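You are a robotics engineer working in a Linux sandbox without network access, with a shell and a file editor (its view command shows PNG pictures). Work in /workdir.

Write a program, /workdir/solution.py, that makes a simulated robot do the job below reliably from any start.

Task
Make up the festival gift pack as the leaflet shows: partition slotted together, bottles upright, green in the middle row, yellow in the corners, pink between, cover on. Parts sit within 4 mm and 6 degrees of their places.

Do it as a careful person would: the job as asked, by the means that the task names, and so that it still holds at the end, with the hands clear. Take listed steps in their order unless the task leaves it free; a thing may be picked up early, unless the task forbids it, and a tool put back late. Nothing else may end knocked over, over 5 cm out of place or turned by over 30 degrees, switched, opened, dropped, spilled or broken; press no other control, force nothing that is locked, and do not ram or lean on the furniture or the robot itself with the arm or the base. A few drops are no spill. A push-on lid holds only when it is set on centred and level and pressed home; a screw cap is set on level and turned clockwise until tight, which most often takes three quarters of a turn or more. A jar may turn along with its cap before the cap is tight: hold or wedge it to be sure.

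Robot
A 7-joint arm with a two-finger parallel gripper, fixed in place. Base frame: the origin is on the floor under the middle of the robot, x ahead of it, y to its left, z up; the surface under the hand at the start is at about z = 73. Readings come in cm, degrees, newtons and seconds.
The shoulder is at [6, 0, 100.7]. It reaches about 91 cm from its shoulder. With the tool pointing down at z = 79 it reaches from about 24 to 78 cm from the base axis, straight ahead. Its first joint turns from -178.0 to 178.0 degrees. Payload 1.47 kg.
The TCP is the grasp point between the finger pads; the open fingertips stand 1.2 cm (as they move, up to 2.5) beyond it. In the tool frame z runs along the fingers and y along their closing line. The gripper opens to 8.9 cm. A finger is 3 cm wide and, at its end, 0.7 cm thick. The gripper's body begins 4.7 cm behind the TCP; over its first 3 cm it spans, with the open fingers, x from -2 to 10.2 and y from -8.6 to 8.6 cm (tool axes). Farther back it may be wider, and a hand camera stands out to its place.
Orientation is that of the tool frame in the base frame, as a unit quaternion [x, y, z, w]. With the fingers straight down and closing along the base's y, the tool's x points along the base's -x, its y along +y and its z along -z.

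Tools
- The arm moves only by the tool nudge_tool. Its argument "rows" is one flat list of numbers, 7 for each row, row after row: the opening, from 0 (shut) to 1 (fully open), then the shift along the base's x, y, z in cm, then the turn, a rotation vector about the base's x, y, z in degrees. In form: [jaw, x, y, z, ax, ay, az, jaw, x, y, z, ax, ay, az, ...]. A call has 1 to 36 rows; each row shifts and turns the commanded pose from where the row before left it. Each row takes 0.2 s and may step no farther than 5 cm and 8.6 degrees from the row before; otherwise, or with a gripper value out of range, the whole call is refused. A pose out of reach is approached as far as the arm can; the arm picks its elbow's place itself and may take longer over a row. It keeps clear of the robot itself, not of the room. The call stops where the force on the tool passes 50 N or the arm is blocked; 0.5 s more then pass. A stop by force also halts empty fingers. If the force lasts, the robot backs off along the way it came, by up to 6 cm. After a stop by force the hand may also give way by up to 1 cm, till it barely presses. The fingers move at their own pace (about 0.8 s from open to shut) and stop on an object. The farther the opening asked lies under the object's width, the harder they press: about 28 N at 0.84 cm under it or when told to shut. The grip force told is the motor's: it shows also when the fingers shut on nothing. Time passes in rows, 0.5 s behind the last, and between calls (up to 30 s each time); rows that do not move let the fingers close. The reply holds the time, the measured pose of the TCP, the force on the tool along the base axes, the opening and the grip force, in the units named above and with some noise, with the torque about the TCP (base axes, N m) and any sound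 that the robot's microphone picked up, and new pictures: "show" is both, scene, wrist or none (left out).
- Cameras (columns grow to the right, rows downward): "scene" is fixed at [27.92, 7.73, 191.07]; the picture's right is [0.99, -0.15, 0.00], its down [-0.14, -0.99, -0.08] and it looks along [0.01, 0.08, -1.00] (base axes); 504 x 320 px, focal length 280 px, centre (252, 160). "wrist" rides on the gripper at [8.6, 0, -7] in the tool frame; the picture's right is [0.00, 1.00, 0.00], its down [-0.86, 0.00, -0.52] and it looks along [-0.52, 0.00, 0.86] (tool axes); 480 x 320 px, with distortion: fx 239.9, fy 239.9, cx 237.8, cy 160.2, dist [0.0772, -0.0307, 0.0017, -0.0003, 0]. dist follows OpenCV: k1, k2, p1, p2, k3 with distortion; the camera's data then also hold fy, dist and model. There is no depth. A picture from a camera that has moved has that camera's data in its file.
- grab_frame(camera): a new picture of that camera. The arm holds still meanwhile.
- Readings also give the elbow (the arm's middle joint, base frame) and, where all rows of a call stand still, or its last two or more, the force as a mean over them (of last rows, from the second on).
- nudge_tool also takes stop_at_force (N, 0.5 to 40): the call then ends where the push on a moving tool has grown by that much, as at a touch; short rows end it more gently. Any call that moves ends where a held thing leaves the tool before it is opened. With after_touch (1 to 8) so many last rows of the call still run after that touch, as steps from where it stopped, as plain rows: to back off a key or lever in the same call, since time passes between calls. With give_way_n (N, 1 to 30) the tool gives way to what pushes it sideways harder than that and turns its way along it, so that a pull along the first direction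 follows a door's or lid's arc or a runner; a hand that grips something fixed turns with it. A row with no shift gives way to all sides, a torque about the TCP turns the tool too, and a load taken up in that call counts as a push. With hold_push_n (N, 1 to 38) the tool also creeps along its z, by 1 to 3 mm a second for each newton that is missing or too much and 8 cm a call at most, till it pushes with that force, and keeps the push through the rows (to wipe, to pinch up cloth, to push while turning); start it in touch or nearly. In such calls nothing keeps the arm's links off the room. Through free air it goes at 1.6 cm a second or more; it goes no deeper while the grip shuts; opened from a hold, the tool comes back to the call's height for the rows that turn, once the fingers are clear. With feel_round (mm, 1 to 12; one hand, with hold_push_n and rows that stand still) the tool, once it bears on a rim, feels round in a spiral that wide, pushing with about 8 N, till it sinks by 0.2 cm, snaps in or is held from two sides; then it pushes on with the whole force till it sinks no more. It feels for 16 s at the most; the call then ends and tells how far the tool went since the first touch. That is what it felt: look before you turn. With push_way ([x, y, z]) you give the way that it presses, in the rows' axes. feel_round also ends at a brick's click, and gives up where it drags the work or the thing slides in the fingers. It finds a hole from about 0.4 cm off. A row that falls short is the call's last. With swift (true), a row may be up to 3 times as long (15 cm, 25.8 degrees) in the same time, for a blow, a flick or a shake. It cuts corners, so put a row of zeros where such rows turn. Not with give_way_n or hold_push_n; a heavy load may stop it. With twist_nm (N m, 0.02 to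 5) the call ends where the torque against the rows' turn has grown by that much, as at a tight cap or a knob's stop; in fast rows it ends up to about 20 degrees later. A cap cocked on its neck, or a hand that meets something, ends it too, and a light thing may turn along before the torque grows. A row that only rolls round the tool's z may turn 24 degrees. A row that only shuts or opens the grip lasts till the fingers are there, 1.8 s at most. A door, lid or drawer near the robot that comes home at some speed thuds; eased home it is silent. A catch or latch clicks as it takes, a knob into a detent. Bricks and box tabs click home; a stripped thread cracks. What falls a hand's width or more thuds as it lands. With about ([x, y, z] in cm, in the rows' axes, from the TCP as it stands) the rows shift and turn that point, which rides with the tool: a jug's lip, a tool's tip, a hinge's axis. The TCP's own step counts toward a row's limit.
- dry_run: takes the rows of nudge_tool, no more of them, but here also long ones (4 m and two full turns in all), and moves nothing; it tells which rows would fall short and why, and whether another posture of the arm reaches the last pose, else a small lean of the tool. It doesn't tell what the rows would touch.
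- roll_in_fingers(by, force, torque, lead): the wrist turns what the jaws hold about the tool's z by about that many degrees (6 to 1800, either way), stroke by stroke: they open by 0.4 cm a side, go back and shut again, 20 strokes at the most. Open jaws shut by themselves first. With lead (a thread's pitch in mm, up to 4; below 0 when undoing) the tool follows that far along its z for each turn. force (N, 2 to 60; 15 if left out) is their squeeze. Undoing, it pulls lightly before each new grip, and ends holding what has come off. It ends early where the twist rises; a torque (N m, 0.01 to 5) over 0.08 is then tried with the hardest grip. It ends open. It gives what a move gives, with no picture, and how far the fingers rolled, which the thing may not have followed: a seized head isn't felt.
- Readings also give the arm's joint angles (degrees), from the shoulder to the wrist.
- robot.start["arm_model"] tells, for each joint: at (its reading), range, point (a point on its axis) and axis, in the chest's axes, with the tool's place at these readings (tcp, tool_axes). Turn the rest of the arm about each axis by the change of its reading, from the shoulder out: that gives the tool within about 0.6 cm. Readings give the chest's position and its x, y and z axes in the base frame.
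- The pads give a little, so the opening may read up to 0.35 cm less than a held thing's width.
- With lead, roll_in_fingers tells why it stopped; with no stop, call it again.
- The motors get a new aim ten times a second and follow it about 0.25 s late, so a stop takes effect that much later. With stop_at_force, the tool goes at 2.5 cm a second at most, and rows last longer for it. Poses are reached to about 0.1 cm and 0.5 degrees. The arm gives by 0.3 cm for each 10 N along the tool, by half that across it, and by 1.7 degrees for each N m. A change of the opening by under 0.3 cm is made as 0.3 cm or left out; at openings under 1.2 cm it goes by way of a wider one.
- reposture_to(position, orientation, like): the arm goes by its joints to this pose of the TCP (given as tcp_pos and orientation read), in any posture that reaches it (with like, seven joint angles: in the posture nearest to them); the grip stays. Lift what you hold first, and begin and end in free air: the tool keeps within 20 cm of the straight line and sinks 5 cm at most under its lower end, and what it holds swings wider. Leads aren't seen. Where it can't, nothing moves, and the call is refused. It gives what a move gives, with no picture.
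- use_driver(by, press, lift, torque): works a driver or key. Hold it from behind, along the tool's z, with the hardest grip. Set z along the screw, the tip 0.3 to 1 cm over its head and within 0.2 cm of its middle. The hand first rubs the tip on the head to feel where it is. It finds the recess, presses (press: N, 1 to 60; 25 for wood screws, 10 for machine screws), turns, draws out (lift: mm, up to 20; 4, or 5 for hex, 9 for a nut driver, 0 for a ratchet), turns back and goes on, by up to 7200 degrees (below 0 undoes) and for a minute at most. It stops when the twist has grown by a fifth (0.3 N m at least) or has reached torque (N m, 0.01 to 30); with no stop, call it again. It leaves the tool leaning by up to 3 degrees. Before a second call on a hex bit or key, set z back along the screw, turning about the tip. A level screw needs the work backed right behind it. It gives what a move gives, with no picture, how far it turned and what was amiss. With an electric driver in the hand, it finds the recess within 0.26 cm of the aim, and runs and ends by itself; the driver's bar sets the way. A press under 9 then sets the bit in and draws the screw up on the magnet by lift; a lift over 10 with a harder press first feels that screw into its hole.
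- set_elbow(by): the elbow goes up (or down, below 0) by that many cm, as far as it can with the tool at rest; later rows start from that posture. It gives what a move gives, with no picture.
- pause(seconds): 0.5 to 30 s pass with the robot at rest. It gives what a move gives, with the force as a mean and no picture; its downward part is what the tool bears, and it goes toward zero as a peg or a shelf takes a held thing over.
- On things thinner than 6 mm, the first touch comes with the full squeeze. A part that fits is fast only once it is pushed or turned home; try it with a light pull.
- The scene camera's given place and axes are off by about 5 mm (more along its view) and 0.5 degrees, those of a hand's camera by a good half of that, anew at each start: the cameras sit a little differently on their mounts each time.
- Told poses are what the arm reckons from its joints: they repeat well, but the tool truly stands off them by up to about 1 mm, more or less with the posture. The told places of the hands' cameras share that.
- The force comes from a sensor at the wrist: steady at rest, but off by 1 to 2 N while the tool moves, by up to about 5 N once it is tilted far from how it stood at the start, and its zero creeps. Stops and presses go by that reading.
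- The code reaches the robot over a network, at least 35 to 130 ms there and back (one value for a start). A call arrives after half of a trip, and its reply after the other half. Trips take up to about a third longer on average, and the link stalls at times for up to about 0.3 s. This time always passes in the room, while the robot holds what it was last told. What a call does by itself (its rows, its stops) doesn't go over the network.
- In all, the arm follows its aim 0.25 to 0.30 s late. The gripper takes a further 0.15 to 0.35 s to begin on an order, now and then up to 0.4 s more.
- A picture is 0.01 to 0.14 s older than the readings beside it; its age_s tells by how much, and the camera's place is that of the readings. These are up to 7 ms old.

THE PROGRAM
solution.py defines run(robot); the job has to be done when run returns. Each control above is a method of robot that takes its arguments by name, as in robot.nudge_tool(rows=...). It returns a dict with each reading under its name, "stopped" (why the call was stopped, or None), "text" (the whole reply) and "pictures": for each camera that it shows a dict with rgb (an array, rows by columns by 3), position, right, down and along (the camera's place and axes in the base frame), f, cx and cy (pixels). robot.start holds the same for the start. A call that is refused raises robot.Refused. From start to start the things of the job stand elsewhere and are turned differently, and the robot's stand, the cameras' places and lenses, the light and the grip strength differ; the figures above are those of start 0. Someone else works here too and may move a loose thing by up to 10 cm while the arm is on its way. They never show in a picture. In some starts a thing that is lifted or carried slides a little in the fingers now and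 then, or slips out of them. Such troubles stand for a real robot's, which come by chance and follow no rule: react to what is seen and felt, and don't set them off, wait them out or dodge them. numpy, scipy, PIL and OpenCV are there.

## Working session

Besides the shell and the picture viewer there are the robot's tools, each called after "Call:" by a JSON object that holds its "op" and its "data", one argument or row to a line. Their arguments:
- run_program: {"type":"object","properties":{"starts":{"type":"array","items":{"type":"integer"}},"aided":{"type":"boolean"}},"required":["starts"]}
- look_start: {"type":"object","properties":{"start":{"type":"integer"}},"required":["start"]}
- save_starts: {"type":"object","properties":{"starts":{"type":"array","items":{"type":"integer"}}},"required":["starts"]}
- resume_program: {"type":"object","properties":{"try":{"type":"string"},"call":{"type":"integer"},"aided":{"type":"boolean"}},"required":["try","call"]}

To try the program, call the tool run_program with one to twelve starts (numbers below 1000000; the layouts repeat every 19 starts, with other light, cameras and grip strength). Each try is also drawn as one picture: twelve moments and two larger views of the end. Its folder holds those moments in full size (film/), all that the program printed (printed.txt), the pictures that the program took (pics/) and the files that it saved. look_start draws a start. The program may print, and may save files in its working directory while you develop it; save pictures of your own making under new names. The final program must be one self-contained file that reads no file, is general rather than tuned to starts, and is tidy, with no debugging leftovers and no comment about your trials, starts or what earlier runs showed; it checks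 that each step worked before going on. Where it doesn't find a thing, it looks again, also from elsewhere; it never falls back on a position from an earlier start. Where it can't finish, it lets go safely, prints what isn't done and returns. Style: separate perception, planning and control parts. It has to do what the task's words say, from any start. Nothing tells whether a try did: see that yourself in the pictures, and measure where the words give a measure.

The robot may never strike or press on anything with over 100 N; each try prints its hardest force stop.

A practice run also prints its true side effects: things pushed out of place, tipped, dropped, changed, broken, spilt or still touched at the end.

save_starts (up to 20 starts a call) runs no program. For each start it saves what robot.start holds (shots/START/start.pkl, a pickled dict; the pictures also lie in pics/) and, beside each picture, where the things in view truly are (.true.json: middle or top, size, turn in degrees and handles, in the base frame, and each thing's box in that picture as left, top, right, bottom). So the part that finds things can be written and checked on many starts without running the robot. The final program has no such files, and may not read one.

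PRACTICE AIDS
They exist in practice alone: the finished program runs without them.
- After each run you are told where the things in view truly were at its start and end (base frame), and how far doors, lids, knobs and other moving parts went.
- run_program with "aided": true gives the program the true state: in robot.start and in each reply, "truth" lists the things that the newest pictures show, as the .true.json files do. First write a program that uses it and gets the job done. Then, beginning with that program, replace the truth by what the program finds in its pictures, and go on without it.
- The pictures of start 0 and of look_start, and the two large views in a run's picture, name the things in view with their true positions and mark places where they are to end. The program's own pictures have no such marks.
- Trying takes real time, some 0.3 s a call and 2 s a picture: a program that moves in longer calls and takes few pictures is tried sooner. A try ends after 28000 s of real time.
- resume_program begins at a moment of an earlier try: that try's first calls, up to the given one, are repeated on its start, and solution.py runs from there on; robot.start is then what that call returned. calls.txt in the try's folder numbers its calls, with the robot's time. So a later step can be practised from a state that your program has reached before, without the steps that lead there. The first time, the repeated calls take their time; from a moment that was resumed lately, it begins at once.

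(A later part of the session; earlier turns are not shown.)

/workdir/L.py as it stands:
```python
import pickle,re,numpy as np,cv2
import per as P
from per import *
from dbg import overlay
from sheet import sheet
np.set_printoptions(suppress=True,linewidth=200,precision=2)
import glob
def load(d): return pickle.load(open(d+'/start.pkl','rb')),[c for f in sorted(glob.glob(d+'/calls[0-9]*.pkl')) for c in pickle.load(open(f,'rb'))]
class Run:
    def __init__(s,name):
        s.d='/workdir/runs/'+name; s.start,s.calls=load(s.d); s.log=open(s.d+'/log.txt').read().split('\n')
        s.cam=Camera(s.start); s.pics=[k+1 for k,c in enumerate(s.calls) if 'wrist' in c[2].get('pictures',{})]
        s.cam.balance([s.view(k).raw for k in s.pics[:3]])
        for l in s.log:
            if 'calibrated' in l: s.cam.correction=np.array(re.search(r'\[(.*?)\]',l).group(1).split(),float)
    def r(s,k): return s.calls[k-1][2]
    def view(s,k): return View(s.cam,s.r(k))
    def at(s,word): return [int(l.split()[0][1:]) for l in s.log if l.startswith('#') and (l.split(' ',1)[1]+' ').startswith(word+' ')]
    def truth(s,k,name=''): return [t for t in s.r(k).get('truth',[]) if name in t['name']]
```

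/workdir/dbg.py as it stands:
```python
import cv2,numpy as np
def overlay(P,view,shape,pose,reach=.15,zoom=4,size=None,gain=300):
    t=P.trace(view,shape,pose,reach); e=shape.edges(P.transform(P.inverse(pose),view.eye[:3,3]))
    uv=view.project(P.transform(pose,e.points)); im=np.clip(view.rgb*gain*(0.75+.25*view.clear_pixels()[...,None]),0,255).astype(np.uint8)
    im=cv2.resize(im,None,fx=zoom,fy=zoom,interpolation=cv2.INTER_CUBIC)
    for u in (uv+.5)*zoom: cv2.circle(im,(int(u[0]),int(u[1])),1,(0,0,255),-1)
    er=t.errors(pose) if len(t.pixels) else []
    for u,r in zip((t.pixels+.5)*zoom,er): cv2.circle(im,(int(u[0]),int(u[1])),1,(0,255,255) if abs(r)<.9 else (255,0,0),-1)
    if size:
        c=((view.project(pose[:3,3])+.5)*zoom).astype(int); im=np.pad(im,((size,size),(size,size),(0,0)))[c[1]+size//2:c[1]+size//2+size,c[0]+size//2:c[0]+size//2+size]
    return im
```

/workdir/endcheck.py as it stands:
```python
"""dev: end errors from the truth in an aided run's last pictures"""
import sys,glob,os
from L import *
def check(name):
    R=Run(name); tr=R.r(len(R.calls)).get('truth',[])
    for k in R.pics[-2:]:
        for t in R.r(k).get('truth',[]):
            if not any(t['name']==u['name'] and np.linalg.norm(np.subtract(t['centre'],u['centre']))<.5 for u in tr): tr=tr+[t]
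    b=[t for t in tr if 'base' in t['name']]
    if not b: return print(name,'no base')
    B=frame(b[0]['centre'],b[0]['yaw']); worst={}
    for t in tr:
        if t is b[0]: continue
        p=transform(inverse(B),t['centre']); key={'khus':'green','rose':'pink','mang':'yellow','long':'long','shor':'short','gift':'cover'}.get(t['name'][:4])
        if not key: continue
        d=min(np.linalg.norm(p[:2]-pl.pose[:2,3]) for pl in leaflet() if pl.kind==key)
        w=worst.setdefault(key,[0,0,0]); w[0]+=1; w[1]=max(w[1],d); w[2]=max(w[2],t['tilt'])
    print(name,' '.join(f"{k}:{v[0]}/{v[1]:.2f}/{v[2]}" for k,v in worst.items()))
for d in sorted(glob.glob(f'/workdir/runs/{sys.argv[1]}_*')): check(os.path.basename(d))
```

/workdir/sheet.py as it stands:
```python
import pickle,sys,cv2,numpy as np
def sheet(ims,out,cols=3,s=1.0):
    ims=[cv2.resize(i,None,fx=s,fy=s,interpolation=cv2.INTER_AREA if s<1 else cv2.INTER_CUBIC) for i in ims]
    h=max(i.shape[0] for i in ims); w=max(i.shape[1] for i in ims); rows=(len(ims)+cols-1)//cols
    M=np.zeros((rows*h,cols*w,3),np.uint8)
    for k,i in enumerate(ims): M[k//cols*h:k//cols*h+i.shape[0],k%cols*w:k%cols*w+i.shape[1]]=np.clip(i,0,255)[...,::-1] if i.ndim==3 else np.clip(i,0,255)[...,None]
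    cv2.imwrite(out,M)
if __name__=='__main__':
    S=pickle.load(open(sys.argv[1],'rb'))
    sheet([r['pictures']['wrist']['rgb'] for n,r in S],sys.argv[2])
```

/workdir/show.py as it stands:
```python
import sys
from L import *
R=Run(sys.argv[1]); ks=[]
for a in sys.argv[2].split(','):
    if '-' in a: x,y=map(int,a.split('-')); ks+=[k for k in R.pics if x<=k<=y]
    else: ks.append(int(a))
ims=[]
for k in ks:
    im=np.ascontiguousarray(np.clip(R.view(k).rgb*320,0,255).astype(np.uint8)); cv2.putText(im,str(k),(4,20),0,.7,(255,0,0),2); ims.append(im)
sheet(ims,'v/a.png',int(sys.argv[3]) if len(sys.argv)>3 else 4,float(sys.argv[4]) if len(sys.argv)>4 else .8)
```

Call:
{"op": "run_program", "data": {
  "starts": [40,41,42,43,44,45,46,47,48,49,50,51],
  "aided": true
}}

```text
start 40: the program ran to its end; ended at 895 s after 349 calls; force stops 0; side effects: none; picture: runs/033_start40/film.png
truly, at the start (base frame, cm): gift pack base middle [45.7, -1.2, 76.0], turned -86.0 degrees; gift pack cover middle [53.4, 32.1, 79.5], turned -89.0 degrees; long partition strip middle [40.3, 32.0, 76.8], turned -89.0 degrees; long partition strip middle [42.6, 32.0, 76.8], turned -89.0 degrees; short partition strip middle [33.4, 31.9, 76.8], turned -89.0 degrees; short partition strip middle [35.7, 31.9, 76.8], turned -89.0 degrees; short partition strip middle [38.0, 31.9, 76.8], turned -89.0 degrees; mango sherbet bottle middle [33.8, -33.6, 80.0], turned 39.0 degrees; rose sherbet bottle middle [33.9, -43.0, 80.0], turned -175.0 degrees; rose sherbet bottle middle [42.9, -39.9, 80.0], turned 12.0 degrees; mango sherbet bottle middle [41.3, -32.1, 80.0], turned 21.0 degrees; khus sherbet bottle middle [32.2, -25.8, 80.0], turned -15.0 degrees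; khus sherbet bottle middle [39.6, -24.2, 80.0], turned 30.0 degrees; khus sherbet bottle middle [47.1, -22.7, 80.0], turned 12.0 degrees; khus sherbet bottle middle [54.5, -21.1, 80.0], turned -6.0 degrees; mango sherbet bottle middle [48.7, -30.5, 80.0], turned 3.0 degrees
truly, at the end (base frame, cm): gift pack base middle [45.6, -1.2, 76.0], turned -86.0 degrees; gift pack cover middle [45.6, -1.3, 83.7], turned -86.0 degrees; long partition strip middle [43.0, -1.4, 76.8], turned 94.0 degrees; short partition strip middle [45.6, -1.2, 76.8], turned -176.0 degrees; short partition strip middle [46.0, -6.5, 76.8], turned -176.0 degrees; short partition strip middle [45.2, 4.1, 76.8], turned -176.0 degrees; mango sherbet bottle middle [40.8, -9.6, 80.0], turned 74.0 degrees; rose sherbet bottle middle [40.5, -4.2, 80.0], turned -125.0 degrees; rose sherbet bottle middle [51.1, -3.5, 80.0], turned 55.0 degrees; mango sherbet bottle middle [39.8, 6.4, 80.0], turned 74.0 degrees; khus sherbet bottle middle [46.0, -9.3, 80.0], turned 17.0 degrees; khus sherbet bottle middle [45.1, 6.6, 80.0], turned 75.0 degrees; khus sherbet bottle middle [45.4, 1.4, 80.0], turned 44.0 degrees; khus sherbet bottle middle [45.7, -3.8, 80.0], turned 12.0 degrees; mango sherbet bottle middle [50.4, 7.1, 80.0], turned 47.0 degrees; rose sherbet bottle middle [40.0, 1.1, 80.0], turned -147.0 degrees
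The gift pack is made up.

start 41: the program ran to its end; ended at 867 s after 344 calls; force stops 0; side effects: none; picture: runs/033_start41/film.png
truly, at the start (base frame, cm): gift pack base middle [32.9, 51.5, 76.0], turned 107.0 degrees; gift pack cover middle [14.8, 80.3, 79.5], turned -39.0 degrees; long partition strip middle [6.6, 70.1, 76.8], turned -39.0 degrees; long partition strip middle [8.0, 71.9, 76.8], turned -39.0 degrees; short partition strip middle [2.3, 64.7, 76.8], turned -39.0 degrees; short partition strip middle [3.7, 66.5, 76.8], turned -39.0 degrees; short partition strip middle [5.2, 68.3, 76.8], turned -39.0 degrees; mango sherbet bottle middle [44.6, 20.2, 80.0], turned 20.0 degrees; rose sherbet bottle middle [50.6, 13.6, 80.0], turned 57.0 degrees; rose sherbet bottle middle [56.5, 18.4, 80.0], turned 39.0 degrees; mango sherbet bottle middle [51.4, 24.6, 80.0], turned 48.0 degrees; khus sherbet bottle middle [40.4, 26.0, 80.0], turned 12.0 degrees; khus sherbet bottle middle [46.3, 30.8, 80.0], turned 57.0 degrees; khus sherbet bottle middle [52.2, 35.6, 80.0], turned 39.0 degrees; khus sherbet bottle middle [56.5, 40.9, 80.0], turned -122.0 degrees; mango sherbet bottle middle [57.1, 31.4, 80.0], turned -140.0 degrees
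truly, at the end (base frame, cm): gift pack base middle [32.9, 51.5, 76.0], turned 107.0 degrees; gift pack cover middle [32.9, 51.4, 83.7], turned -73.0 degrees; long partition strip middle [30.3, 50.7, 76.8], turned -73.0 degrees; short partition strip middle [34.4, 46.4, 76.8], turned -163.0 degrees; short partition strip middle [31.2, 56.6, 76.8], turned -163.0 degrees; mango sherbet bottle middle [25.4, 57.4, 80.0], turned 65.0 degrees; rose sherbet bottle middle [27.1, 52.4, 80.0], turned 110.0 degrees; rose sherbet bottle middle [37.0, 55.6, 80.0], turned 80.0 degrees; mango sherbet bottle middle [40.3, 45.4, 80.0], turned 73.0 degrees; khus sherbet bottle middle [35.2, 43.9, 80.0], turned 31.0 degrees; khus sherbet bottle middle [32.0, 53.8, 80.0], turned 84.0 degrees; khus sherbet bottle middle [33.7, 49.0, 80.0], turned 62.0 degrees; khus sherbet bottle middle [30.5, 59.0, 80.0], turned -93.0 degrees; mango sherbet bottle middle [35.5, 60.6, 80.0], turned -108.0 degrees; rose sherbet bottle middle [38.7, 50.5, 80.0], turned 56.0 degrees; rose sherbet bottle middle [28.5, 47.4, 80.0], turned 107.0 degrees
The gift pack is made up.

start 42: the program ran to its end; ended at 925 s after 370 calls; force stops 0; side effects: none; picture: runs/033_start42/film.png
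truly, at the start (base frame, cm): gift pack base middle [30.3, 38.8, 76.0], turned -145.0 degrees; gift pack cover middle [18.5, 64.2, 79.5], turned -47.0 degrees; long partition strip middle [8.8, 55.4, 76.8], turned -47.0 degrees; long partition strip middle [10.5, 56.9, 76.8], turned -47.0 degrees; short partition strip middle [3.8, 50.7, 76.8], turned -47.0 degrees; short partition strip middle [5.4, 52.2, 76.8], turned -47.0 degrees; short partition strip middle [7.1, 53.8, 76.8], turned -47.0 degrees; mango sherbet bottle middle [53.8, -0.3, 80.0], turned 82.0 degrees; rose sherbet bottle middle [60.3, -4.9, 80.0], turned 73.0 degrees; rose sherbet bottle middle [64.7, 1.4, 80.0], turned 55.0 degrees; mango sherbet bottle middle [58.1, 5.9, 80.0], turned 64.0 degrees; khus sherbet bottle middle [47.2, 4.2, 80.0], turned 28.0 degrees; khus sherbet bottle middle [51.5, 10.5, 80.0], turned 73.0 degrees; khus sherbet bottle middle [55.8, 16.7, 80.0], turned 55.0 degrees; khus sherbet bottle middle [60.2, 23.0, 80.0], turned 37.0 degrees; mango sherbet bottle middle [62.4, 12.2, 80.0], turned 46.0 degrees
truly, at the end (base frame, cm): gift pack base middle [30.3, 38.8, 76.0], turned -145.0 degrees; gift pack cover middle [30.2, 38.8, 83.7], turned -145.0 degrees; long partition strip middle [31.9, 36.6, 76.8], turned -145.0 degrees; short partition strip middle [34.7, 41.9, 76.8], turned -55.0 degrees; short partition strip middle [26.0, 35.7, 76.8], turned -54.0 degrees; mango sherbet bottle middle [39.8, 39.1, 80.0], turned 131.0 degrees; rose sherbet bottle middle [35.5, 36.0, 80.0], turned 130.0 degrees; rose sherbet bottle middle [31.2, 32.8, 80.0], turned 107.0 degrees; mango sherbet bottle middle [26.8, 29.7, 80.0], turned 113.0 degrees; khus sherbet bottle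 middle [36.8, 43.4, 80.0], turned 78.0 degrees; khus sherbet bottle middle [23.8, 34.1, 80.0], turned 123.0 degrees; khus sherbet bottle middle [28.1, 37.2, 80.0], turned 96.0 degrees; khus sherbet bottle middle [32.4, 40.3, 80.0], turned 72.0 degrees; mango sherbet bottle middle [20.8, 38.5, 80.0], turned 104.0 degrees; rose sherbet bottle middle [25.1, 41.6, 80.0], turned 96.0 degrees; rose sherbet bottle middle [29.5, 44.7, 80.0], turned 134.0 degrees
The gift pack is made up.

start 43: the program ran to its end; ended at 891 s after 352 calls; force stops 0; side effects: none; picture: runs/033_start43/film.png
truly, at the start (base frame, cm): gift pack base middle [43.1, 45.7, 76.0], turned -143.0 degrees; gift pack cover middle [23.2, 69.7, 79.5], turned -44.0 degrees; long partition strip middle [14.1, 60.4, 76.8], turned -44.0 degrees; long partition strip middle [15.7, 62.0, 76.8], turned -44.0 degrees; short partition strip middle [9.2, 55.5, 76.8], turned -44.0 degrees; short partition strip middle [10.9, 57.1, 76.8], turned -44.0 degrees; short partition strip middle [12.5, 58.7, 76.8], turned -44.0 degrees; mango sherbet bottle middle [53.0, 16.7, 80.0], turned 76.0 degrees; rose sherbet bottle middle [58.4, 9.9, 80.0], turned 126.0 degrees; rose sherbet bottle middle [64.0, 17.1, 80.0], turned 49.0 degrees; mango sherbet bottle middle [58.0, 22.4, 80.0], turned 58.0 degrees; khus sherbet bottle middle [47.0, 22.0, 80.0], turned 22.0 degrees; khus sherbet bottle middle [52.0, 27.7, 80.0], turned 67.0 degrees; khus sherbet bottle middle [57.0, 33.4, 80.0], turned 49.0 degrees; khus sherbet bottle middle [62.0, 39.1, 80.0], turned 31.0 degrees; mango sherbet bottle middle [63.0, 28.1, 80.0], turned 40.0 degrees
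truly, at the end (base frame, cm): gift pack base middle [43.1, 45.7, 76.0], turned -143.0 degrees; gift pack cover middle [43.0, 45.6, 83.7], turned -143.0 degrees; long partition strip middle [44.7, 43.5, 76.8], turned -143.0 degrees; short partition strip middle [47.4, 48.9, 76.8], turned -53.0 degrees; short partition strip middle [38.9, 42.5, 76.8], turned -53.0 degrees; mango sherbet bottle middle [52.6, 46.1, 80.0], turned 101.0 degrees; rose sherbet bottle middle [48.4, 43.0, 80.0], turned 161.0 degrees; rose sherbet bottle middle [42.1, 51.5, 80.0], turned 87.0 degrees; mango sherbet bottle middle [46.3, 54.5, 80.0], turned 87.0 degrees; khus sherbet bottle middle [49.4, 50.3, 80.0], turned 43.0 degrees; khus sherbet bottle middle [45.1, 47.3, 80.0], turned 86.0 degrees; khus sherbet bottle middle [41.0, 43.9, 80.0], turned 67.0 degrees; khus sherbet bottle middle [36.7, 40.8, 80.0], turned 49.0 degrees; mango sherbet bottle middle [33.6, 45.1, 80.0], turned 72.0 degrees; rose sherbet bottle middle [37.9, 48.2, 80.0], turned 67.0 degrees; rose sherbet bottle middle [44.1, 39.8, 80.0], turned 99.0 degrees
The gift pack is made up.

start 44: the program ran to its end; ended at 871 s after 356 calls; force stops 0; side effects: none; picture: runs/033_start44/film.png
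truly, at the start (base frame, cm): gift pack base middle [33.3, 37.3, 76.0], turned 41.0 degrees; gift pack cover middle [15.6, 65.8, 79.5], turned -45.0 degrees; long partition strip middle [6.3, 56.6, 76.8], turned -45.0 degrees; long partition strip middle [7.9, 58.2, 76.8], turned -45.0 degrees; short partition strip middle [1.4, 51.7, 76.8], turned -45.0 degrees; short partition strip middle [3.0, 53.3, 76.8], turned -45.0 degrees; short partition strip middle [4.7, 55.0, 76.8], turned -45.0 degrees; mango sherbet bottle middle [47.6, 6.8, 80.0], turned 74.0 degrees; rose sherbet bottle middle [53.9, -0.4, 80.0], turned 155.0 degrees; rose sherbet bottle middle [58.6, 7.0, 80.0], turned 47.0 degrees; mango sherbet bottle middle [52.7, 12.4, 80.0], turned 56.0 degrees; khus sherbet bottle middle [41.7, 12.2, 80.0], turned 20.0 degrees; khus sherbet bottle middle [46.8, 17.8, 80.0], turned 65.0 degrees; khus sherbet bottle middle [51.9, 23.4, 80.0], turned 47.0 degrees; khus sherbet bottle middle [57.1, 29.0, 80.0], turned 29.0 degrees; mango sherbet bottle middle [57.8, 18.0, 80.0], turned 38.0 degrees
truly, at the end (base frame, cm): gift pack base middle [33.4, 37.4, 76.0], turned 41.0 degrees; gift pack cover middle [33.3, 37.3, 83.7], turned -139.0 degrees; long partition strip middle [31.7, 39.4, 76.8], turned -139.0 degrees; long partition strip middle [35.1, 35.4, 76.8], turned -139.0 degrees; short partition strip middle [33.4, 37.4, 76.8], turned -49.0 degrees; short partition strip middle [37.4, 40.9, 76.8], turned -49.0 degrees; short partition strip middle [29.4, 33.9, 76.8], turned -49.0 degrees; mango sherbet bottle middle [42.8, 38.6, 80.0], turned 111.0 degrees; rose sherbet bottle middle [38.8, 35.2, 80.0], turned -158.0 degrees; rose sherbet bottle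 middle [31.8, 43.0, 80.0], turned 100.0 degrees; mango sherbet bottle middle [36.0, 46.5, 80.0], turned 100.0 degrees; khus sherbet bottle middle [39.3, 42.6, 80.0], turned 53.0 degrees; khus sherbet bottle middle [35.4, 39.2, 80.0], turned 95.0 degrees; khus sherbet bottle middle [31.4, 35.6, 80.0], turned 75.0 degrees; khus sherbet bottle middle [27.4, 32.0, 80.0], turned 57.0 degrees; mango sherbet bottle middle [23.8, 35.9, 80.0], turned 83.0 degrees
short strip: the part slipped out of the fingers
The gift pack is made up.

start 45: the program ran to its end; ended at 848 s after 331 calls; force stops 0; side effects: none; picture: runs/033_start45/film.png
truly, at the start (base frame, cm): gift pack base middle [40.9, 34.5, 76.0], turned -134.0 degrees; gift pack cover middle [28.0, 64.9, 79.5], turned -63.0 degrees; long partition strip middle [16.3, 58.9, 76.8], turned -63.0 degrees; long partition strip middle [18.4, 60.0, 76.8], turned -63.0 degrees; short partition strip middle [10.2, 55.8, 76.8], turned -63.0 degrees; short partition strip middle [12.3, 56.8, 76.8], turned -63.0 degrees; short partition strip middle [14.3, 57.9, 76.8], turned -63.0 degrees; mango sherbet bottle middle [57.6, 4.7, 80.0], turned -44.0 degrees; rose sherbet bottle middle [63.5, 0.8, 80.0], turned 59.0 degrees; rose sherbet bottle middle [69.3, 5.8, 80.0], turned 41.0 degrees; mango sherbet bottle middle [64.0, 11.9, 80.0], turned 50.0 degrees; khus sherbet bottle middle [53.0, 12.9, 80.0], turned 14.0 degrees; khus sherbet bottle middle [58.7, 17.9, 80.0], turned 59.0 degrees; khus sherbet bottle middle [64.5, 22.9, 80.0], turned 41.0 degrees; khus sherbet bottle middle [70.2, 27.9, 80.0], turned 23.0 degrees; mango sherbet bottle middle [69.7, 16.9, 80.0], turned 32.0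 degrees
truly, at the end (base frame, cm): gift pack base middle [40.9, 34.5, 76.0], turned -134.0 degrees; gift pack cover middle [40.9, 34.6, 83.7], turned -134.0 degrees; long partition strip middle [42.8, 32.8, 76.8], turned -134.0 degrees; short partition strip middle [40.9, 34.6, 76.8], turned 136.0 degrees; short partition strip middle [44.6, 38.4, 76.8], turned 136.0 degrees; short partition strip middle [37.2, 30.8, 76.8], turned 136.0 degrees; mango sherbet bottle middle [39.2, 25.1, 80.0], turned -12.0 degrees; rose sherbet bottle middle [38.8, 40.1, 80.0], turned 109.0 degrees; rose sherbet bottle middle [35.2, 36.2, 80.0], turned 87.0 degrees; mango sherbet bottle middle [31.6, 32.5, 80.0], turned 90.0 degrees; khus sherbet bottle middle [42.7, 36.5, 80.0], turned 43.0 degrees; khus sherbet bottle middle [39.1, 32.6, 80.0], turned 86.0 degrees; khus sherbet bottle middle [35.3, 28.7, 80.0], turned 64.0 degrees; khus sherbet bottle middle [46.2, 40.4, 80.0], turned 44.0 degrees; mango sherbet bottle middle [42.5, 43.9, 80.0], turned 67.0 degrees; rose sherbet bottle middle [42.9, 29.0, 80.0], turned 52.0 degrees
The gift pack is made up.

start 46: the program ran to its end; ended at 909 s after 353 calls; force stops 0; side effects: none; picture: runs/033_start46/film.png
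truly, at the start (base frame, cm): gift pack base middle [56.9, 15.6, 76.0], turned -16.0 degrees; gift pack cover middle [61.3, 47.9, 79.5], turned 79.0 degrees; long partition strip middle [47.6, 46.3, 76.8], turned -102.0 degrees; long partition strip middle [49.9, 45.8, 76.8], turned -102.0 degrees; short partition strip middle [40.9, 47.7, 76.8], turned -102.0 degrees; short partition strip middle [43.1, 47.2, 76.8], turned -102.0 degrees; short partition strip middle [45.4, 46.7, 76.8], turned -102.0 degrees; mango sherbet bottle middle [41.8, -11.6, 80.0], turned 20.0 degrees; rose sherbet bottle middle [40.9, -19.6, 80.0], turned 11.0 degrees; rose sherbet bottle middle [48.5, -20.5, 80.0], turned -7.0 degrees; mango sherbet bottle middle [49.4, -12.5, 80.0], turned 2.0 degrees; khus sherbet bottle middle [42.8, -3.7, 80.0], turned -34.0 degrees; khus sherbet bottle middle [50.3, -4.6, 80.0], turned 11.0 degrees; khus sherbet bottle middle [57.9, -5.4, 80.0], turned -7.0 degrees; khus sherbet bottle middle [65.4, -6.3, 80.0], turned -25.0 degrees; mango sherbet bottle middle [56.9, -13.4, 80.0], turned -16.0 degrees
truly, at the end (base frame, cm): gift pack base middle [56.9, 15.6, 76.0], turned -16.0 degrees; gift pack cover middle [56.9, 15.7, 83.7], turned -16.0 degrees; long partition strip middle [57.6, 18.2, 76.8], turned 164.0 degrees; long partition strip middle [56.1, 13.1, 76.8], turned 164.0 degrees; short partition strip middle [56.9, 15.7, 76.8], turned -106.0 degrees; short partition strip middle [61.9, 14.2, 76.8], turned -107.0 degrees; short partition strip middle [51.7, 17.1, 76.8], turned -106.0 degrees; mango sherbet bottle middle [63.0, 8.3, 80.0], turned 49.0 degrees; rose sherbet bottle middle [57.8, 9.8, 80.0], turned 54.0 degrees;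 rose sherbet bottle middle [60.9, 19.9, 80.0], turned 39.0 degrees; mango sherbet bottle middle [65.9, 18.4, 80.0], turned 36.0 degrees; khus sherbet bottle middle [64.5, 13.4, 80.0], turned -15.0 degrees; khus sherbet bottle middle [59.4, 14.9, 80.0], turned 33.0 degrees; khus sherbet bottle middle [54.3, 16.3, 80.0], turned 18.0 degrees; khus sherbet bottle middle [49.1, 17.8, 80.0], turned 4.0 degrees; mango sherbet bottle middle [50.7, 22.9, 80.0], turned 26.0 degrees
pink bottle: the part slipped out of the fingers
The gift pack is made up.

start 47: the program ran to its end; ended at 822 s after 330 calls; force stops 0; side effects: none; picture: runs/033_start47/film.png
truly, at the start (base frame, cm): gift pack base middle [28.6, 41.9, 76.0], turned -51.0 degrees; gift pack cover middle [16.9, 72.5, 79.5], turned -42.0 degrees; long partition strip middle [8.1, 62.8, 76.8], turned -42.0 degrees; long partition strip middle [9.7, 64.5, 76.8], turned -42.0 degrees; short partition strip middle [3.5, 57.7, 76.8], turned -42.0 degrees; short partition strip middle [5.0, 59.4, 76.8], turned -42.0 degrees; short partition strip middle [6.6, 61.1, 76.8], turned -42.0 degrees; mango sherbet bottle middle [44.5, 17.3, 80.0], turned 74.0 degrees; rose sherbet bottle middle [49.9, 9.5, 80.0], turned 9.0 degrees; rose sherbet bottle middle [55.5, 17.3, 80.0], turned 47.0 degrees; mango sherbet bottle middle [49.7, 22.8, 80.0], turned 56.0 degrees; khus sherbet bottle middle [38.7, 22.8, 80.0], turned 20.0 degrees; khus sherbet bottle middle [43.9, 28.3, 80.0], turned 65.0 degrees; khus sherbet bottle middle [49.1, 33.8, 80.0], turned 47.0 degrees; khus sherbet bottle middle [54.3, 39.4, 80.0], turned 29.0 degrees; mango sherbet bottle middle [54.9, 28.3, 80.0],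 turned 38.0 degrees
truly, at the end (base frame, cm): gift pack base middle [28.5, 41.9, 76.0], turned -51.0 degrees; gift pack cover middle [28.5, 41.8, 83.7], turned -51.0 degrees; long partition strip middle [26.5, 40.2, 76.8], turned -51.0 degrees; short partition strip middle [28.5, 41.9, 76.8], turned -141.0 degrees; short partition strip middle [31.9, 37.8, 76.8], turned -141.0 degrees; short partition strip middle [25.2, 46.0, 76.8], turned -141.0 degrees; mango sherbet bottle middle [37.8, 39.1, 80.0], turned 101.0 degrees; rose sherbet bottle middle [22.7, 40.5, 80.0], turned 64.0 degrees; rose sherbet bottle middle [31.0, 47.2, 80.0], turned 89.0 degrees; mango sherbet bottle middle [27.7, 51.4, 80.0], turned 95.0 degrees; khus sherbet bottle middle [30.3, 39.8, 80.0], turned 45.0 degrees; khus sherbet bottle middle [26.9, 43.9, 80.0], turned 93.0 degrees; khus sherbet bottle middle [23.5, 48.0, 80.0], turned 78.0 degrees; khus sherbet bottle middle [33.6, 35.7, 80.0], turned 43.0 degrees; mango sherbet bottle middle [19.4, 44.7, 80.0], turned 81.0 degrees; rose sherbet bottle middle [34.4, 43.3, 80.0], turned 63.0 degrees
The gift pack is made up.

start 48: the program ran to its end; ended at 1143 s after 501 calls; force stops 0; side effects: none; picture: runs/033_start48/film.png
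truly, at the start (base frame, cm): gift pack base middle [32.2, 34.4, 76.0], turned -51.0 degrees; gift pack cover middle [15.1, 64.0, 79.5], turned -42.0 degrees; long partition strip middle [6.4, 54.2, 76.8], turned -42.0 degrees; long partition strip middle [7.9, 55.9, 76.8], turned -42.0 degrees; short partition strip middle [1.8, 49.1, 76.8], turned -42.0 degrees; short partition strip middle [3.3, 50.8, 76.8], turned -42.0 degrees; short partition strip middle [4.8, 52.5, 76.8], turned -42.0 degrees; mango sherbet bottle middle [44.7, 3.4, 80.0], turned 157.0 degrees; rose sherbet bottle middle [51.3, -0.2, 80.0], turned 65.0 degrees; rose sherbet bottle middle [56.5, 5.3, 80.0], turned 47.0 degrees; mango sherbet bottle middle [50.6, 10.8, 80.0], turned 56.0 degrees; khus sherbet bottle middle [38.3, 10.7, 80.0], turned 43.0 degrees; khus sherbet bottle middle [44.8, 16.3, 80.0], turned 65.0 degrees; khus sherbet bottle middle [50.0, 21.8, 80.0], turned 47.0 degrees; khus sherbet bottle middle [55.2, 27.3, 80.0], turned 29.0 degrees; mango sherbet bottle middle [55.8, 16.3, 80.0], turned 38.0 degrees
truly, at the end (base frame, cm): gift pack base middle [32.2, 34.4, 76.0], turned -51.0 degrees; gift pack cover middle [32.2, 34.2, 83.7], turned -51.0 degrees; long partition strip middle [30.2, 32.7, 76.8], turned -51.0 degrees; short partition strip middle [32.2, 34.4, 76.8], turned -139.0 degrees; short partition strip middle [35.5, 30.2, 76.8], turned -140.0 degrees; short partition strip middle [28.9, 38.5, 76.8], turned -141.0 degrees; mango sherbet bottle middle [23.2, 37.3, 80.0], turned -142.0 degrees; rose sherbet bottle middle [29.7, 29.0, 80.0], turned 114.0 degrees; rose sherbet bottle middle [38.0, 35.5, 80.0], turned 92.0 degrees; mango sherbet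 bottle middle [41.3, 31.6, 80.0], turned 85.0 degrees; khus sherbet bottle middle [37.3, 28.1, 80.0], turned 67.0 degrees; khus sherbet bottle middle [30.5, 36.5, 80.0], turned 100.0 degrees; khus sherbet bottle middle [33.9, 32.3, 80.0], turned 72.0 degrees; khus sherbet bottle middle [27.3, 40.5, 80.0], turned 62.0 degrees; mango sherbet bottle middle [31.4, 43.9, 80.0], turned 80.0 degrees; rose sherbet bottle middle [34.8, 39.7, 80.0], turned 72.0 degrees
green bottle: the part slipped out of the fingers
pink bottle: the bottle is no longer where it was
pink bottle: the bottle is no longer where it was
pink bottle: the bottle is no longer where it was
pink bottle: the bottle is no longer where it was
pink bottle: the bottle is no longer where it was
pink bottle: the bottle is no longer where it was
pink bottle: the bottle is no longer where it was
yellow bottle: something is in the way over the pack
The gift pack is made up.

start 49: the program ran to its end; ended at 959 s after 390 calls; force stops 0; side effects: none; picture: runs/033_start49/film.png
truly, at the start (base frame, cm): gift pack base middle [34.8, 30.1, 76.0], turned 4.0 degrees; gift pack cover middle [22.2, 59.7, 79.5], turned -43.0 degrees; long partition strip middle [13.2, 50.1, 76.8], turned -43.0 degrees; long partition strip middle [14.8, 51.8, 76.8], turned -43.0 degrees; short partition strip middle [8.5, 45.1, 76.8], turned -43.0 degrees; short partition strip middle [10.1, 46.8, 76.8], turned -43.0 degrees; short partition strip middle [11.7, 48.5, 76.8], turned -43.0 degrees; mango sherbet bottle middle [55.1, -2.1, 80.0], turned -60.0 degrees; rose sherbet bottle middle [64.1, -8.8, 80.0], turned 49.0 degrees; rose sherbet bottle middle [68.3, -2.2, 80.0], turned 46.0 degrees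; mango sherbet bottle middle [62.6, 3.4, 80.0], turned 55.0 degrees; khus sherbet bottle middle [50.1, 3.1, 80.0], turned 121.0 degrees; khus sherbet bottle middle [56.9, 9.0, 80.0], turned 64.0 degrees; khus sherbet bottle middle [62.2, 14.4, 80.0], turned 46.0 degrees; khus sherbet bottle middle [67.5, 19.8, 80.0], turned 28.0 degrees; mango sherbet bottle middle [67.9, 8.8, 80.0], turned 37.0 degrees
truly, at the end (base frame, cm): gift pack base middle [34.8, 30.1, 76.0], turned 4.0 degrees; gift pack cover middle [34.7, 30.0, 83.7], turned 4.0 degrees; long partition strip middle [35.0, 27.4, 76.8], turned -176.0 degrees; short partition strip middle [40.1, 30.4, 76.8], turned -86.0 degrees; short partition strip middle [29.5, 29.7, 76.8], turned -86.0 degrees; mango sherbet bottle middle [26.4, 34.7, 80.0], turned 3.0 degrees; rose sherbet bottle middle [32.6, 24.5, 80.0], turned 100.0 degrees; rose sherbet bottle middle [31.7, 35.1, 80.0], turned 102.0 degrees; mango sherbet bottle middle [42.3, 35.9, 80.0], turned 96.0 degrees; khus sherbet bottle middle [37.4, 30.2, 80.0], turned 161.0 degrees; khus sherbet bottle middle [32.1, 29.9, 80.0], turned 103.0 degrees; khus sherbet bottle middle [26.8, 29.5, 80.0], turned 85.0 degrees; khus sherbet bottle middle [42.6, 30.7, 80.0], turned 50.0 degrees; mango sherbet bottle middle [27.2, 24.1, 80.0], turned 76.0 degrees; rose sherbet bottle middle [37.1, 35.5, 80.0], turned 74.0 degrees; rose sherbet bottle middle [37.8, 25.1, 80.0], turned 102.0 degrees
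pink bottle: the part slipped out of the fingers
yellow bottle: the part slipped out of the fingers
The gift pack is made up.

start 50: the program ran to its end; ended at 835 s after 331 calls; force stops 0; side effects: none; picture: runs/033_start50/film.png
truly, at the start (base frame, cm): gift pack base middle [35.6, 47.2, 76.0], turned -163.0 degrees; gift pack cover middle [21.2, 74.5, 79.5], turned -50.0 degrees; long partition strip middle [11.2, 66.1, 76.8], turned -50.0 degrees; long partition strip middle [13.0, 67.5, 76.8], turned -50.0 degrees; short partition strip middle [5.9, 61.6, 76.8], turned -50.0 degrees; short partition strip middle [7.7, 63.1, 76.8], turned -50.0 degrees; short partition strip middle [9.4, 64.6, 76.8], turned -50.0 degrees; mango sherbet bottle middle [45.9, 17.7, 80.0], turned 81.0 degrees; rose sherbet bottle middle [52.4, 10.6, 80.0], turned -129.0 degrees; rose sherbet bottle middle [58.4, 17.2, 80.0], turned 38.0 degrees; mango sherbet bottle middle [53.5, 23.5, 80.0], turned 47.0 degrees; khus sherbet bottle middle [42.6, 25.1, 80.0], turned 11.0 degrees; khus sherbet bottle middle [48.6, 29.8, 80.0], turned 56.0 degrees; khus sherbet bottle middle [54.6, 34.5, 80.0], turned 38.0 degrees; khus sherbet bottle middle [60.6, 39.1, 80.0], turned 20.0 degrees; mango sherbet bottle middle [59.5, 28.2, 80.0], turned 29.0 degrees
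truly, at the end (base frame, cm): gift pack base middle [35.7, 47.2, 76.0], turned -163.0 degrees; gift pack cover middle [35.6, 47.2, 83.7], turned 17.0 degrees; long partition strip middle [36.4, 44.6, 76.8], turned -164.0 degrees; short partition strip middle [40.8, 48.6, 76.8], turned -73.0 degrees; short partition strip middle [30.5, 45.7, 76.8], turned -73.0 degrees; mango sherbet bottle middle [29.5, 39.7, 80.0], turned 117.0 degrees; rose sherbet bottle middle [34.6, 41.3, 80.0], turned -86.0 degrees; rose sherbet bottle middle [31.7, 51.5, 80.0], turned 84.0 degrees; mango sherbet bottle middle [26.5, 50.0, 80.0], turned 89.0 degrees; khus sherbet bottle middle [28.0, 44.8, 80.0], turned 39.0 degrees; khus sherbet bottle middle [33.2, 46.4, 80.0], turned 81.0 degrees; khus sherbet bottle middle [38.3, 47.9, 80.0], turned 59.0 degrees; khus sherbet bottle middle [43.2, 49.5, 80.0], turned 37.0 degrees; mango sherbet bottle middle [41.8, 54.5, 80.0], turned 58.0 degrees; rose sherbet bottle middle [36.7, 53.0, 80.0], turned 59.0 degrees; rose sherbet bottle middle [39.7, 42.8, 80.0], turned 95.0 degrees
The gift pack is made up.

start 51: the program ran to its end; ended at 975 s after 410 calls; force stops 0; side effects: none; picture: runs/033_start51/film.png
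truly, at the start (base frame, cm): gift pack base middle [36.4, 49.8, 76.0], turned 93.0 degrees; gift pack cover middle [18.8, 75.1, 79.5], turned -46.0 degrees; long partition strip middle [9.3, 66.0, 76.8], turned -46.0 degrees; long partition strip middle [11.0, 67.6, 76.8], turned -46.0 degrees; short partition strip middle [4.3, 61.2, 76.8], turned -46.0 degrees; short partition strip middle [6.0, 62.8, 76.8], turned -46.0 degrees; short partition strip middle [7.7, 64.4, 76.8], turned -46.0 degrees; mango sherbet bottle middle [50.1, 19.8, 80.0], turned 72.0 degrees; rose sherbet bottle middle [55.7, 14.2, 80.0], turned 63.0 degrees; rose sherbet bottle middle [61.1, 19.6, 80.0], turned 45.0 degrees; mango sherbet bottle middle [55.4, 25.2, 80.0], turned 54.0 degrees; khus sherbet bottle middle [44.4, 25.5, 80.0], turned 18.0 degrees; khus sherbet bottle middle [49.7, 30.9, 80.0], turned 63.0 degrees; khus sherbet bottle middle [55.1, 36.2, 80.0], turned 45.0 degrees; khus sherbet bottle middle [58.9, 42.6, 80.0], turned -69.0 degrees; mango sherbet bottle middle [60.8, 30.6, 80.0], turned 36.0 degrees
truly, at the end (base frame, cm): gift pack base middle [36.4, 49.8, 76.0], turned 93.0 degrees; gift pack cover middle [36.3, 49.7, 83.7], turned -87.0 degrees; long partition strip middle [39.1, 49.9, 76.8], turned -87.0 degrees; long partition strip middle [33.7, 49.7, 76.8], turned -87.0 degrees; short partition strip middle [36.7, 44.5, 76.8], turned -178.0 degrees; short partition strip middle [36.1, 55.1, 76.8], turned -178.0 degrees; mango sherbet bottle middle [31.5, 41.5, 80.0], turned 104.0 degrees; rose sherbet bottle middle [31.2, 46.9, 80.0], turned 107.0 degrees; rose sherbet bottle middle [41.8, 47.4, 80.0], turned 78.0 degrees; mango sherbet bottle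 middle [42.1, 42.0, 80.0], turned 77.0 degrees; khus sherbet bottle middle [36.7, 41.7, 80.0], turned 36.0 degrees; khus sherbet bottle middle [36.5, 47.1, 80.0], turned 85.0 degrees; khus sherbet bottle middle [36.2, 52.4, 80.0], turned 69.0 degrees; khus sherbet bottle middle [36.1, 57.6, 80.0], turned -46.0 degrees; mango sherbet bottle middle [41.3, 58.0, 80.0], turned 68.0 degrees; rose sherbet bottle middle [41.5, 52.7, 80.0], turned 61.0 degrees
long strip: the part slipped out of the fingers
yellow bottle: the part slipped out of the fingers
yellow bottle: the part slipped out of the fingers
The gift pack is made up.
```

```bash
cd /workdir; python endcheck.py 033; grep -nE "MISHAP|^#[0-9]+ (cap|bottles|AGAIN|CENTRE)|stop=[a-z]" runs/033_start48/log.txt | sed 's/sd \[.*//' | cut -c1-210 | sed -n '4,50p'
```

```text
033_start40 cover:1/0.10/0 long:2/0.06/0 short:3/0.03/0 yellow:3/0.12/0 pink:2/0.04/0 green:4/0.23/0
033_start41 cover:1/0.10/0 long:2/0.07/0 short:3/0.15/0 yellow:3/0.19/0 pink:2/0.19/0 green:4/0.27/0
033_start42 cover:1/0.10/0 long:2/0.09/0 short:3/0.08/0 yellow:3/0.20/0 pink:2/0.14/0 green:4/0.14/0
033_start43 cover:1/0.14/0 long:2/0.10/0 short:3/0.10/0 yellow:3/0.22/0 pink:2/0.08/0 green:4/0.21/0
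033_start44 cover:1/0.14/0 long:2/0.04/0 short:3/0.02/0 yellow:3/0.31/0 pink:2/0.19/0 green:4/0.18/0
033_start45 cover:1/0.10/0 long:2/0.14/0 short:3/0.11/1 yellow:3/0.11/0 pink:2/0.13/0 green:4/0.29/0
033_start46 cover:1/0.10/0 long:2/0.08/0 short:3/0.11/0 yellow:3/0.15/0 pink:2/0.19/0 green:4/0.16/0
033_start47 cover:1/0.10/0 long:2/0.07/0 short:3/0.07/0 yellow:3/0.18/0 pink:2/0.12/0 green:4/0.14/0
033_start48 cover:1/0.20/0 long:2/0.07/0 short:3/0.09/1 yellow:3/0.13/0 pink:2/0.18/0 green:4/0.16/0
033_start49 cover:1/0.14/0 long:2/0.06/0 short:3/0.10/0 yellow:3/0.17/0 pink:2/0.15/0 green:4/0.14/0
033_start50 cover:1/0.10/0 long:2/0.10/0 short:3/0.15/0 yellow:3/0.18/0 pink:2/0.13/0 green:4/0.12/0
033_start51 cover:1/0.14/0 long:2/0.07/0 short:3/0.02/0 yellow:3/0.14/0 pink:2/0.05/0 green:4/0.20/0
57:#130 MISHAP the part slipped out of the fingers
62:#141 bottles ((green [44.94 16.27 86.24]) (green [38.34 10.74 86.21]) (green [55.38 27.29 86.13]) (green [50.43 21.36 86.22]) (pink [51.34 -0.17 86.39]) (pink [56.55  5.3  86.36]) (pink [61.72 10.8  86.36]) 
63:#144 cap 0 [[44.94 16.22 86.17] yaw -0.0 tilt 0.0 sup 0.74 n 100 
70:#160 cap 0 [[50.44 21.33 86.2 ] yaw -0.0 tilt 0.0 sup 0.80 n 101 
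77:#176 cap 0 [[55.37 27.33 86.18] yaw -0.0 tilt 0.0 sup 0.83 n 104 
84:#192 cap 0 [[38.41 10.73 86.24] yaw -0.0 tilt 0.0 sup 0.91 n 111 
91:#208 cap 0 [[61.77 10.79 86.2 ] yaw -0.0 tilt 0.0 sup 0.87 n 111 
98:#224 cap 0 [[56.61  5.23 86.24] yaw -0.0 tilt 0.0 sup 0.92 n 115 
106:#240 cap 0 [[67.01 16.32 86.25] yaw -0.0 tilt 0.0 sup 0.83 n 107 
113:#256 cap 0 [[26.07 33.47 86.23] yaw -51.6 tilt 0.0 sup 0.87 n 106 
115:#258 CENTRE [ 0.47 -0.22  0.04]
121:#272 cap 0 [[26.27 34.06 86.6 ] yaw -51.6 tilt 0.0 sup 0.36 n 46 
122:#272 MISHAP the bottle is no longer where it was
127:#282 cap 0 [[51.39 -0.3  86.24] yaw -0.0 tilt 0.0 sup 1.00 n 120 
134:#298 cap 0 [[26.31 32.85 85.57] yaw -51.7 tilt 0.0 sup 0.39 n 46 
135:#298 MISHAP the bottle is no longer where it was
140:#308 cap 0 [[29.5  29.26 86.22] yaw -51.6 tilt 0.0 sup 0.84 n 105 
142:#310 CENTRE [ 0.32 -0.2   0.05]
146:#321 cap 0 [[25.5  33.85 85.72] yaw -51.6 tilt 0.0 sup 0.30 n 42 
147:#321 MISHAP the bottle is no longer where it was
152:#331 cap 0 [[55.98 16.25 86.23] yaw -0.0 tilt 0.0 sup 0.75 n 102 
161:#347 cap 0 [[26.24 34.06 86.59] yaw -51.6 tilt 0.0 sup 0.38 n 44 
162:#347 MISHAP the bottle is no longer where it was
167:#357 cap 0 [[26.62 33.45 86.4 ] yaw -51.6 tilt 0.0 sup 0.31 n 44 
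168:#357 MISHAP the bottle is no longer where it was
173:#367 cap 0 [[50.77 10.71 86.24] yaw -0.0 tilt 0.0 sup 0.78 n 106 
180:#383 cap 0 [[26.19 33.   85.62] yaw -52.0 tilt 0.0 sup 0.36 n 44 
181:#383 MISHAP the bottle is no longer where it was
186:#393 cap 0 [[26.26 34.03 86.6 ] yaw -51.6 tilt 0.0 sup 0.31 n 45 
187:#393 MISHAP the bottle is no longer where it was
192:#403 cap 0 [[61.2  21.82 86.28] yaw -0.0 tilt 0.0 sup 0.73 n 99 
195:#409 MISHAP something is in the way over the pack
200:#426 bottles ((yellow [63.43 22.23 86.1 ]) (yellow [44.76  3.43 86.05]))
201:#429 cap 0 [[44.84  3.39 86.25] yaw -0.0 tilt 0.0 sup 0.83 n 107 
208:#445 cap 0 [[30.83 36.31 86.31] yaw -51.5 tilt 0.0 sup 0.82 n 102 
210:#447 CENTRE [-0.18  0.24 -0.04]
214:#458 cap 0 [[41.57 31.33 86.23] yaw -51.3 tilt 0.0 sup 0.92 n 111 
216:#460 CENTRE [-0.13  0.25  0.04]
220:#471 cap 0 [[63.42 22.25 86.25] yaw -0.0 tilt 0.0 sup 0.74 n 101 
```

```bash
cd /workdir; sed -n '107,135p;192,200p' runs/033_start48/log.txt | sed 's/sd \[.*//' | cut -c1-330; python - <<'E'
from L import *
R=Run('033_start48')
for k in (253,268,272,409,499):
    kk=[p for p in R.pics if p<=k][-1]
    print(kk,[(t['name'][:4],t['centre'][:2],t['tilt']) for t in R.truth(kk,'rose')], [(t['centre'],t['yaw']) for t in R.truth(kk,'base')])
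E
python show.py 033_start48 266-272,407-409 3 0.9
```

```text
#242 gripped 2.88 [-0.   -0.03  0.62]
#244 base [[32.35 34.39 79.07] yaw -51.7 tilt 0.0 sup 0.76 n 104 
#247 down [ 0.01  0.01 -0.03]
#248 home True [ 0.03  0.04 -0.03]
#253 base [[32.32 34.48 79.07] yaw -51.6 tilt 0.0 sup 0.86 n 295 
#253 cells 4 6 ((1 [ 0.04 -0.04 -0.01]) (3 [ 0.08  0.04 -0.08]) (0 [ 0.08  0.08 -0.06]) (6 [-0.48 -0.21 -0.1 ]))
#256 cap 0 [[26.07 33.47 86.23] yaw -51.6 tilt 0.0 sup 0.87 n 106 
#258 gripped 2.88 [-0.06  0.03  0.55]
#258 CENTRE [ 0.47 -0.22  0.04]
#260 down [ 0.03  0.08 -0.02]
#266 base [[32.33 34.49 79.07] yaw -51.7 tilt 0.0 sup 0.92 n 296 
#266 cells 2 7 ((1 [ 0.05 -0.02 -0.04]) (3 [ 0.09  0.04 -0.07]))
#269 base [[32.33 34.48 79.07] yaw -51.6 tilt 0.0 sup 0.89 n 336 
#269 cells 5 7 ((3 [ 0.07  0.01 -0.07]) (1 [ 0.05 -0.01 -0.06]) (2 [ 0.1  -0.09  0.  ]) (5 [ 0.06 -0.07 -0.08]) (4 [ 0.05  0.05 -0.06]))
#272 cap 0 [[26.27 34.06 86.6 ] yaw -51.6 tilt 0.0 sup 0.36 n 46 
#272 MISHAP the bottle is no longer where it was
#276 base [[32.33 34.48 79.07] yaw -51.7 tilt 0.0 sup 0.88 n 287 
#276 cells 2 7 ((1 [ 0.04 -0.03  0.  ]) (3 [0.05 0.02 0.  ]))
#279 base [[32.32 34.47 79.07] yaw -51.6 tilt 0.0 sup 0.86 n 325 
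#279 cells 5 7 ((3 [ 0.12  0.04 -0.17]) (1 [ 0.06 -0.01 -0.11]) (2 [ 0.08 -0.08 -0.08]) (5 [ 0.07 -0.01 -0.19]) (4 [ 0.04  0.11 -0.15]))
#282 cap 0 [[51.39 -0.3  86.24] yaw -0.0 tilt 0.0 sup 1.00 n 120 
#284 gripped 2.88 [0.03 0.04 0.54]
#286 base [[32.36 34.37 79.07] yaw -51.8 tilt 0.0 sup 0.91 n 69 
#289 down [-0.05  0.04 -0.02]
#290 home True [-0.02  0.03 -0.02]
#295 base [[32.34 34.47 79.07] yaw -51.7 tilt 0.0 sup 0.77 n 247 
#295 cells 3 7 ((3 [ 0.06 -0.    0.09]) (1 [ 0.04 -0.04  0.03]) (7 [-0.37 -0.15  0.01]))
#298 cap 0 [[26.31 32.85 85.57] yaw -51.7 tilt 0.0 sup 0.39 n 46 
#298 MISHAP the bottle is no longer where it was
#403 cap 0 [[61.2  21.82 86.28] yaw -0.0 tilt 0.0 sup 0.73 n 99 
#405 gripped 2.81 [-0.03  0.    0.6 ]
#407 base [[32.4  34.44 79.07] yaw -51.8 tilt 0.0 sup 0.82 n 61 
#409 MISHAP something is in the way over the pack
#419 base [[32.29 34.47 79.07] yaw -51.6 tilt 0.0 sup 0.85 n 215 
#419 cells 7 10 ((0 [ 0.26 -0.1   0.05]) (1 [ 0.03 -0.05  0.05]) (3 [ 0.11  0.05 -0.09]) (2 [ 0.12 -0.05 -0.1 ]) (6 [ 0.07  0.03 -0.02]) (7 [-0.03 -0.02  0.01]) (5 [ 0.06 -0.08 -0.03]))
#422 base [[32.29 34.45 79.07] yaw -51.5 tilt 0.0 sup 0.85 n 235 
#422 cells 9 10 ((1 [ 0.03 -0.03 -0.02]) (3 [ 0.14  0.05 -0.16]) (0 [ 0.27 -0.05 -0.06]) (2 [ 0.13 -0.05 -0.09]) (6 [0.04 0.01 0.01]) (7 [-0.04 -0.02 -0.02]) (5 [ 0.07 -0.06 -0.07]) (4 [ 0.06  0.09 -0.11]) (8 [ 0.01  0.09 -0.18]))
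#426 bottles ((yellow [63.43 22.23 86.1 ]) (yellow [44.76  3.43 86.05]))
253 [('rose', [51.3, -0.2], 0), ('rose', [38.0, 35.5], 0)] [([32.2, 34.4, 76.0], -51.0)]
268 [('rose', [51.3, -0.2], 0), ('rose', [38.0, 35.5], 0)] [([32.2, 34.4, 76.0], -51.0)]
272 [('rose', [51.3, -0.2], 0), ('rose', [38.0, 35.5], 0)] [([32.2, 34.4, 76.0], -51.0)]
407 [('rose', [29.7, 29.0], 0), ('rose', [38.0, 35.5], 0)] [([32.2, 34.4, 76.0], -51.0)]
492 [('rose', [29.7, 29.0], 0), ('rose', [38.0, 35.5], 0)] [([32.2, 34.4, 76.0], -51.0)]
```

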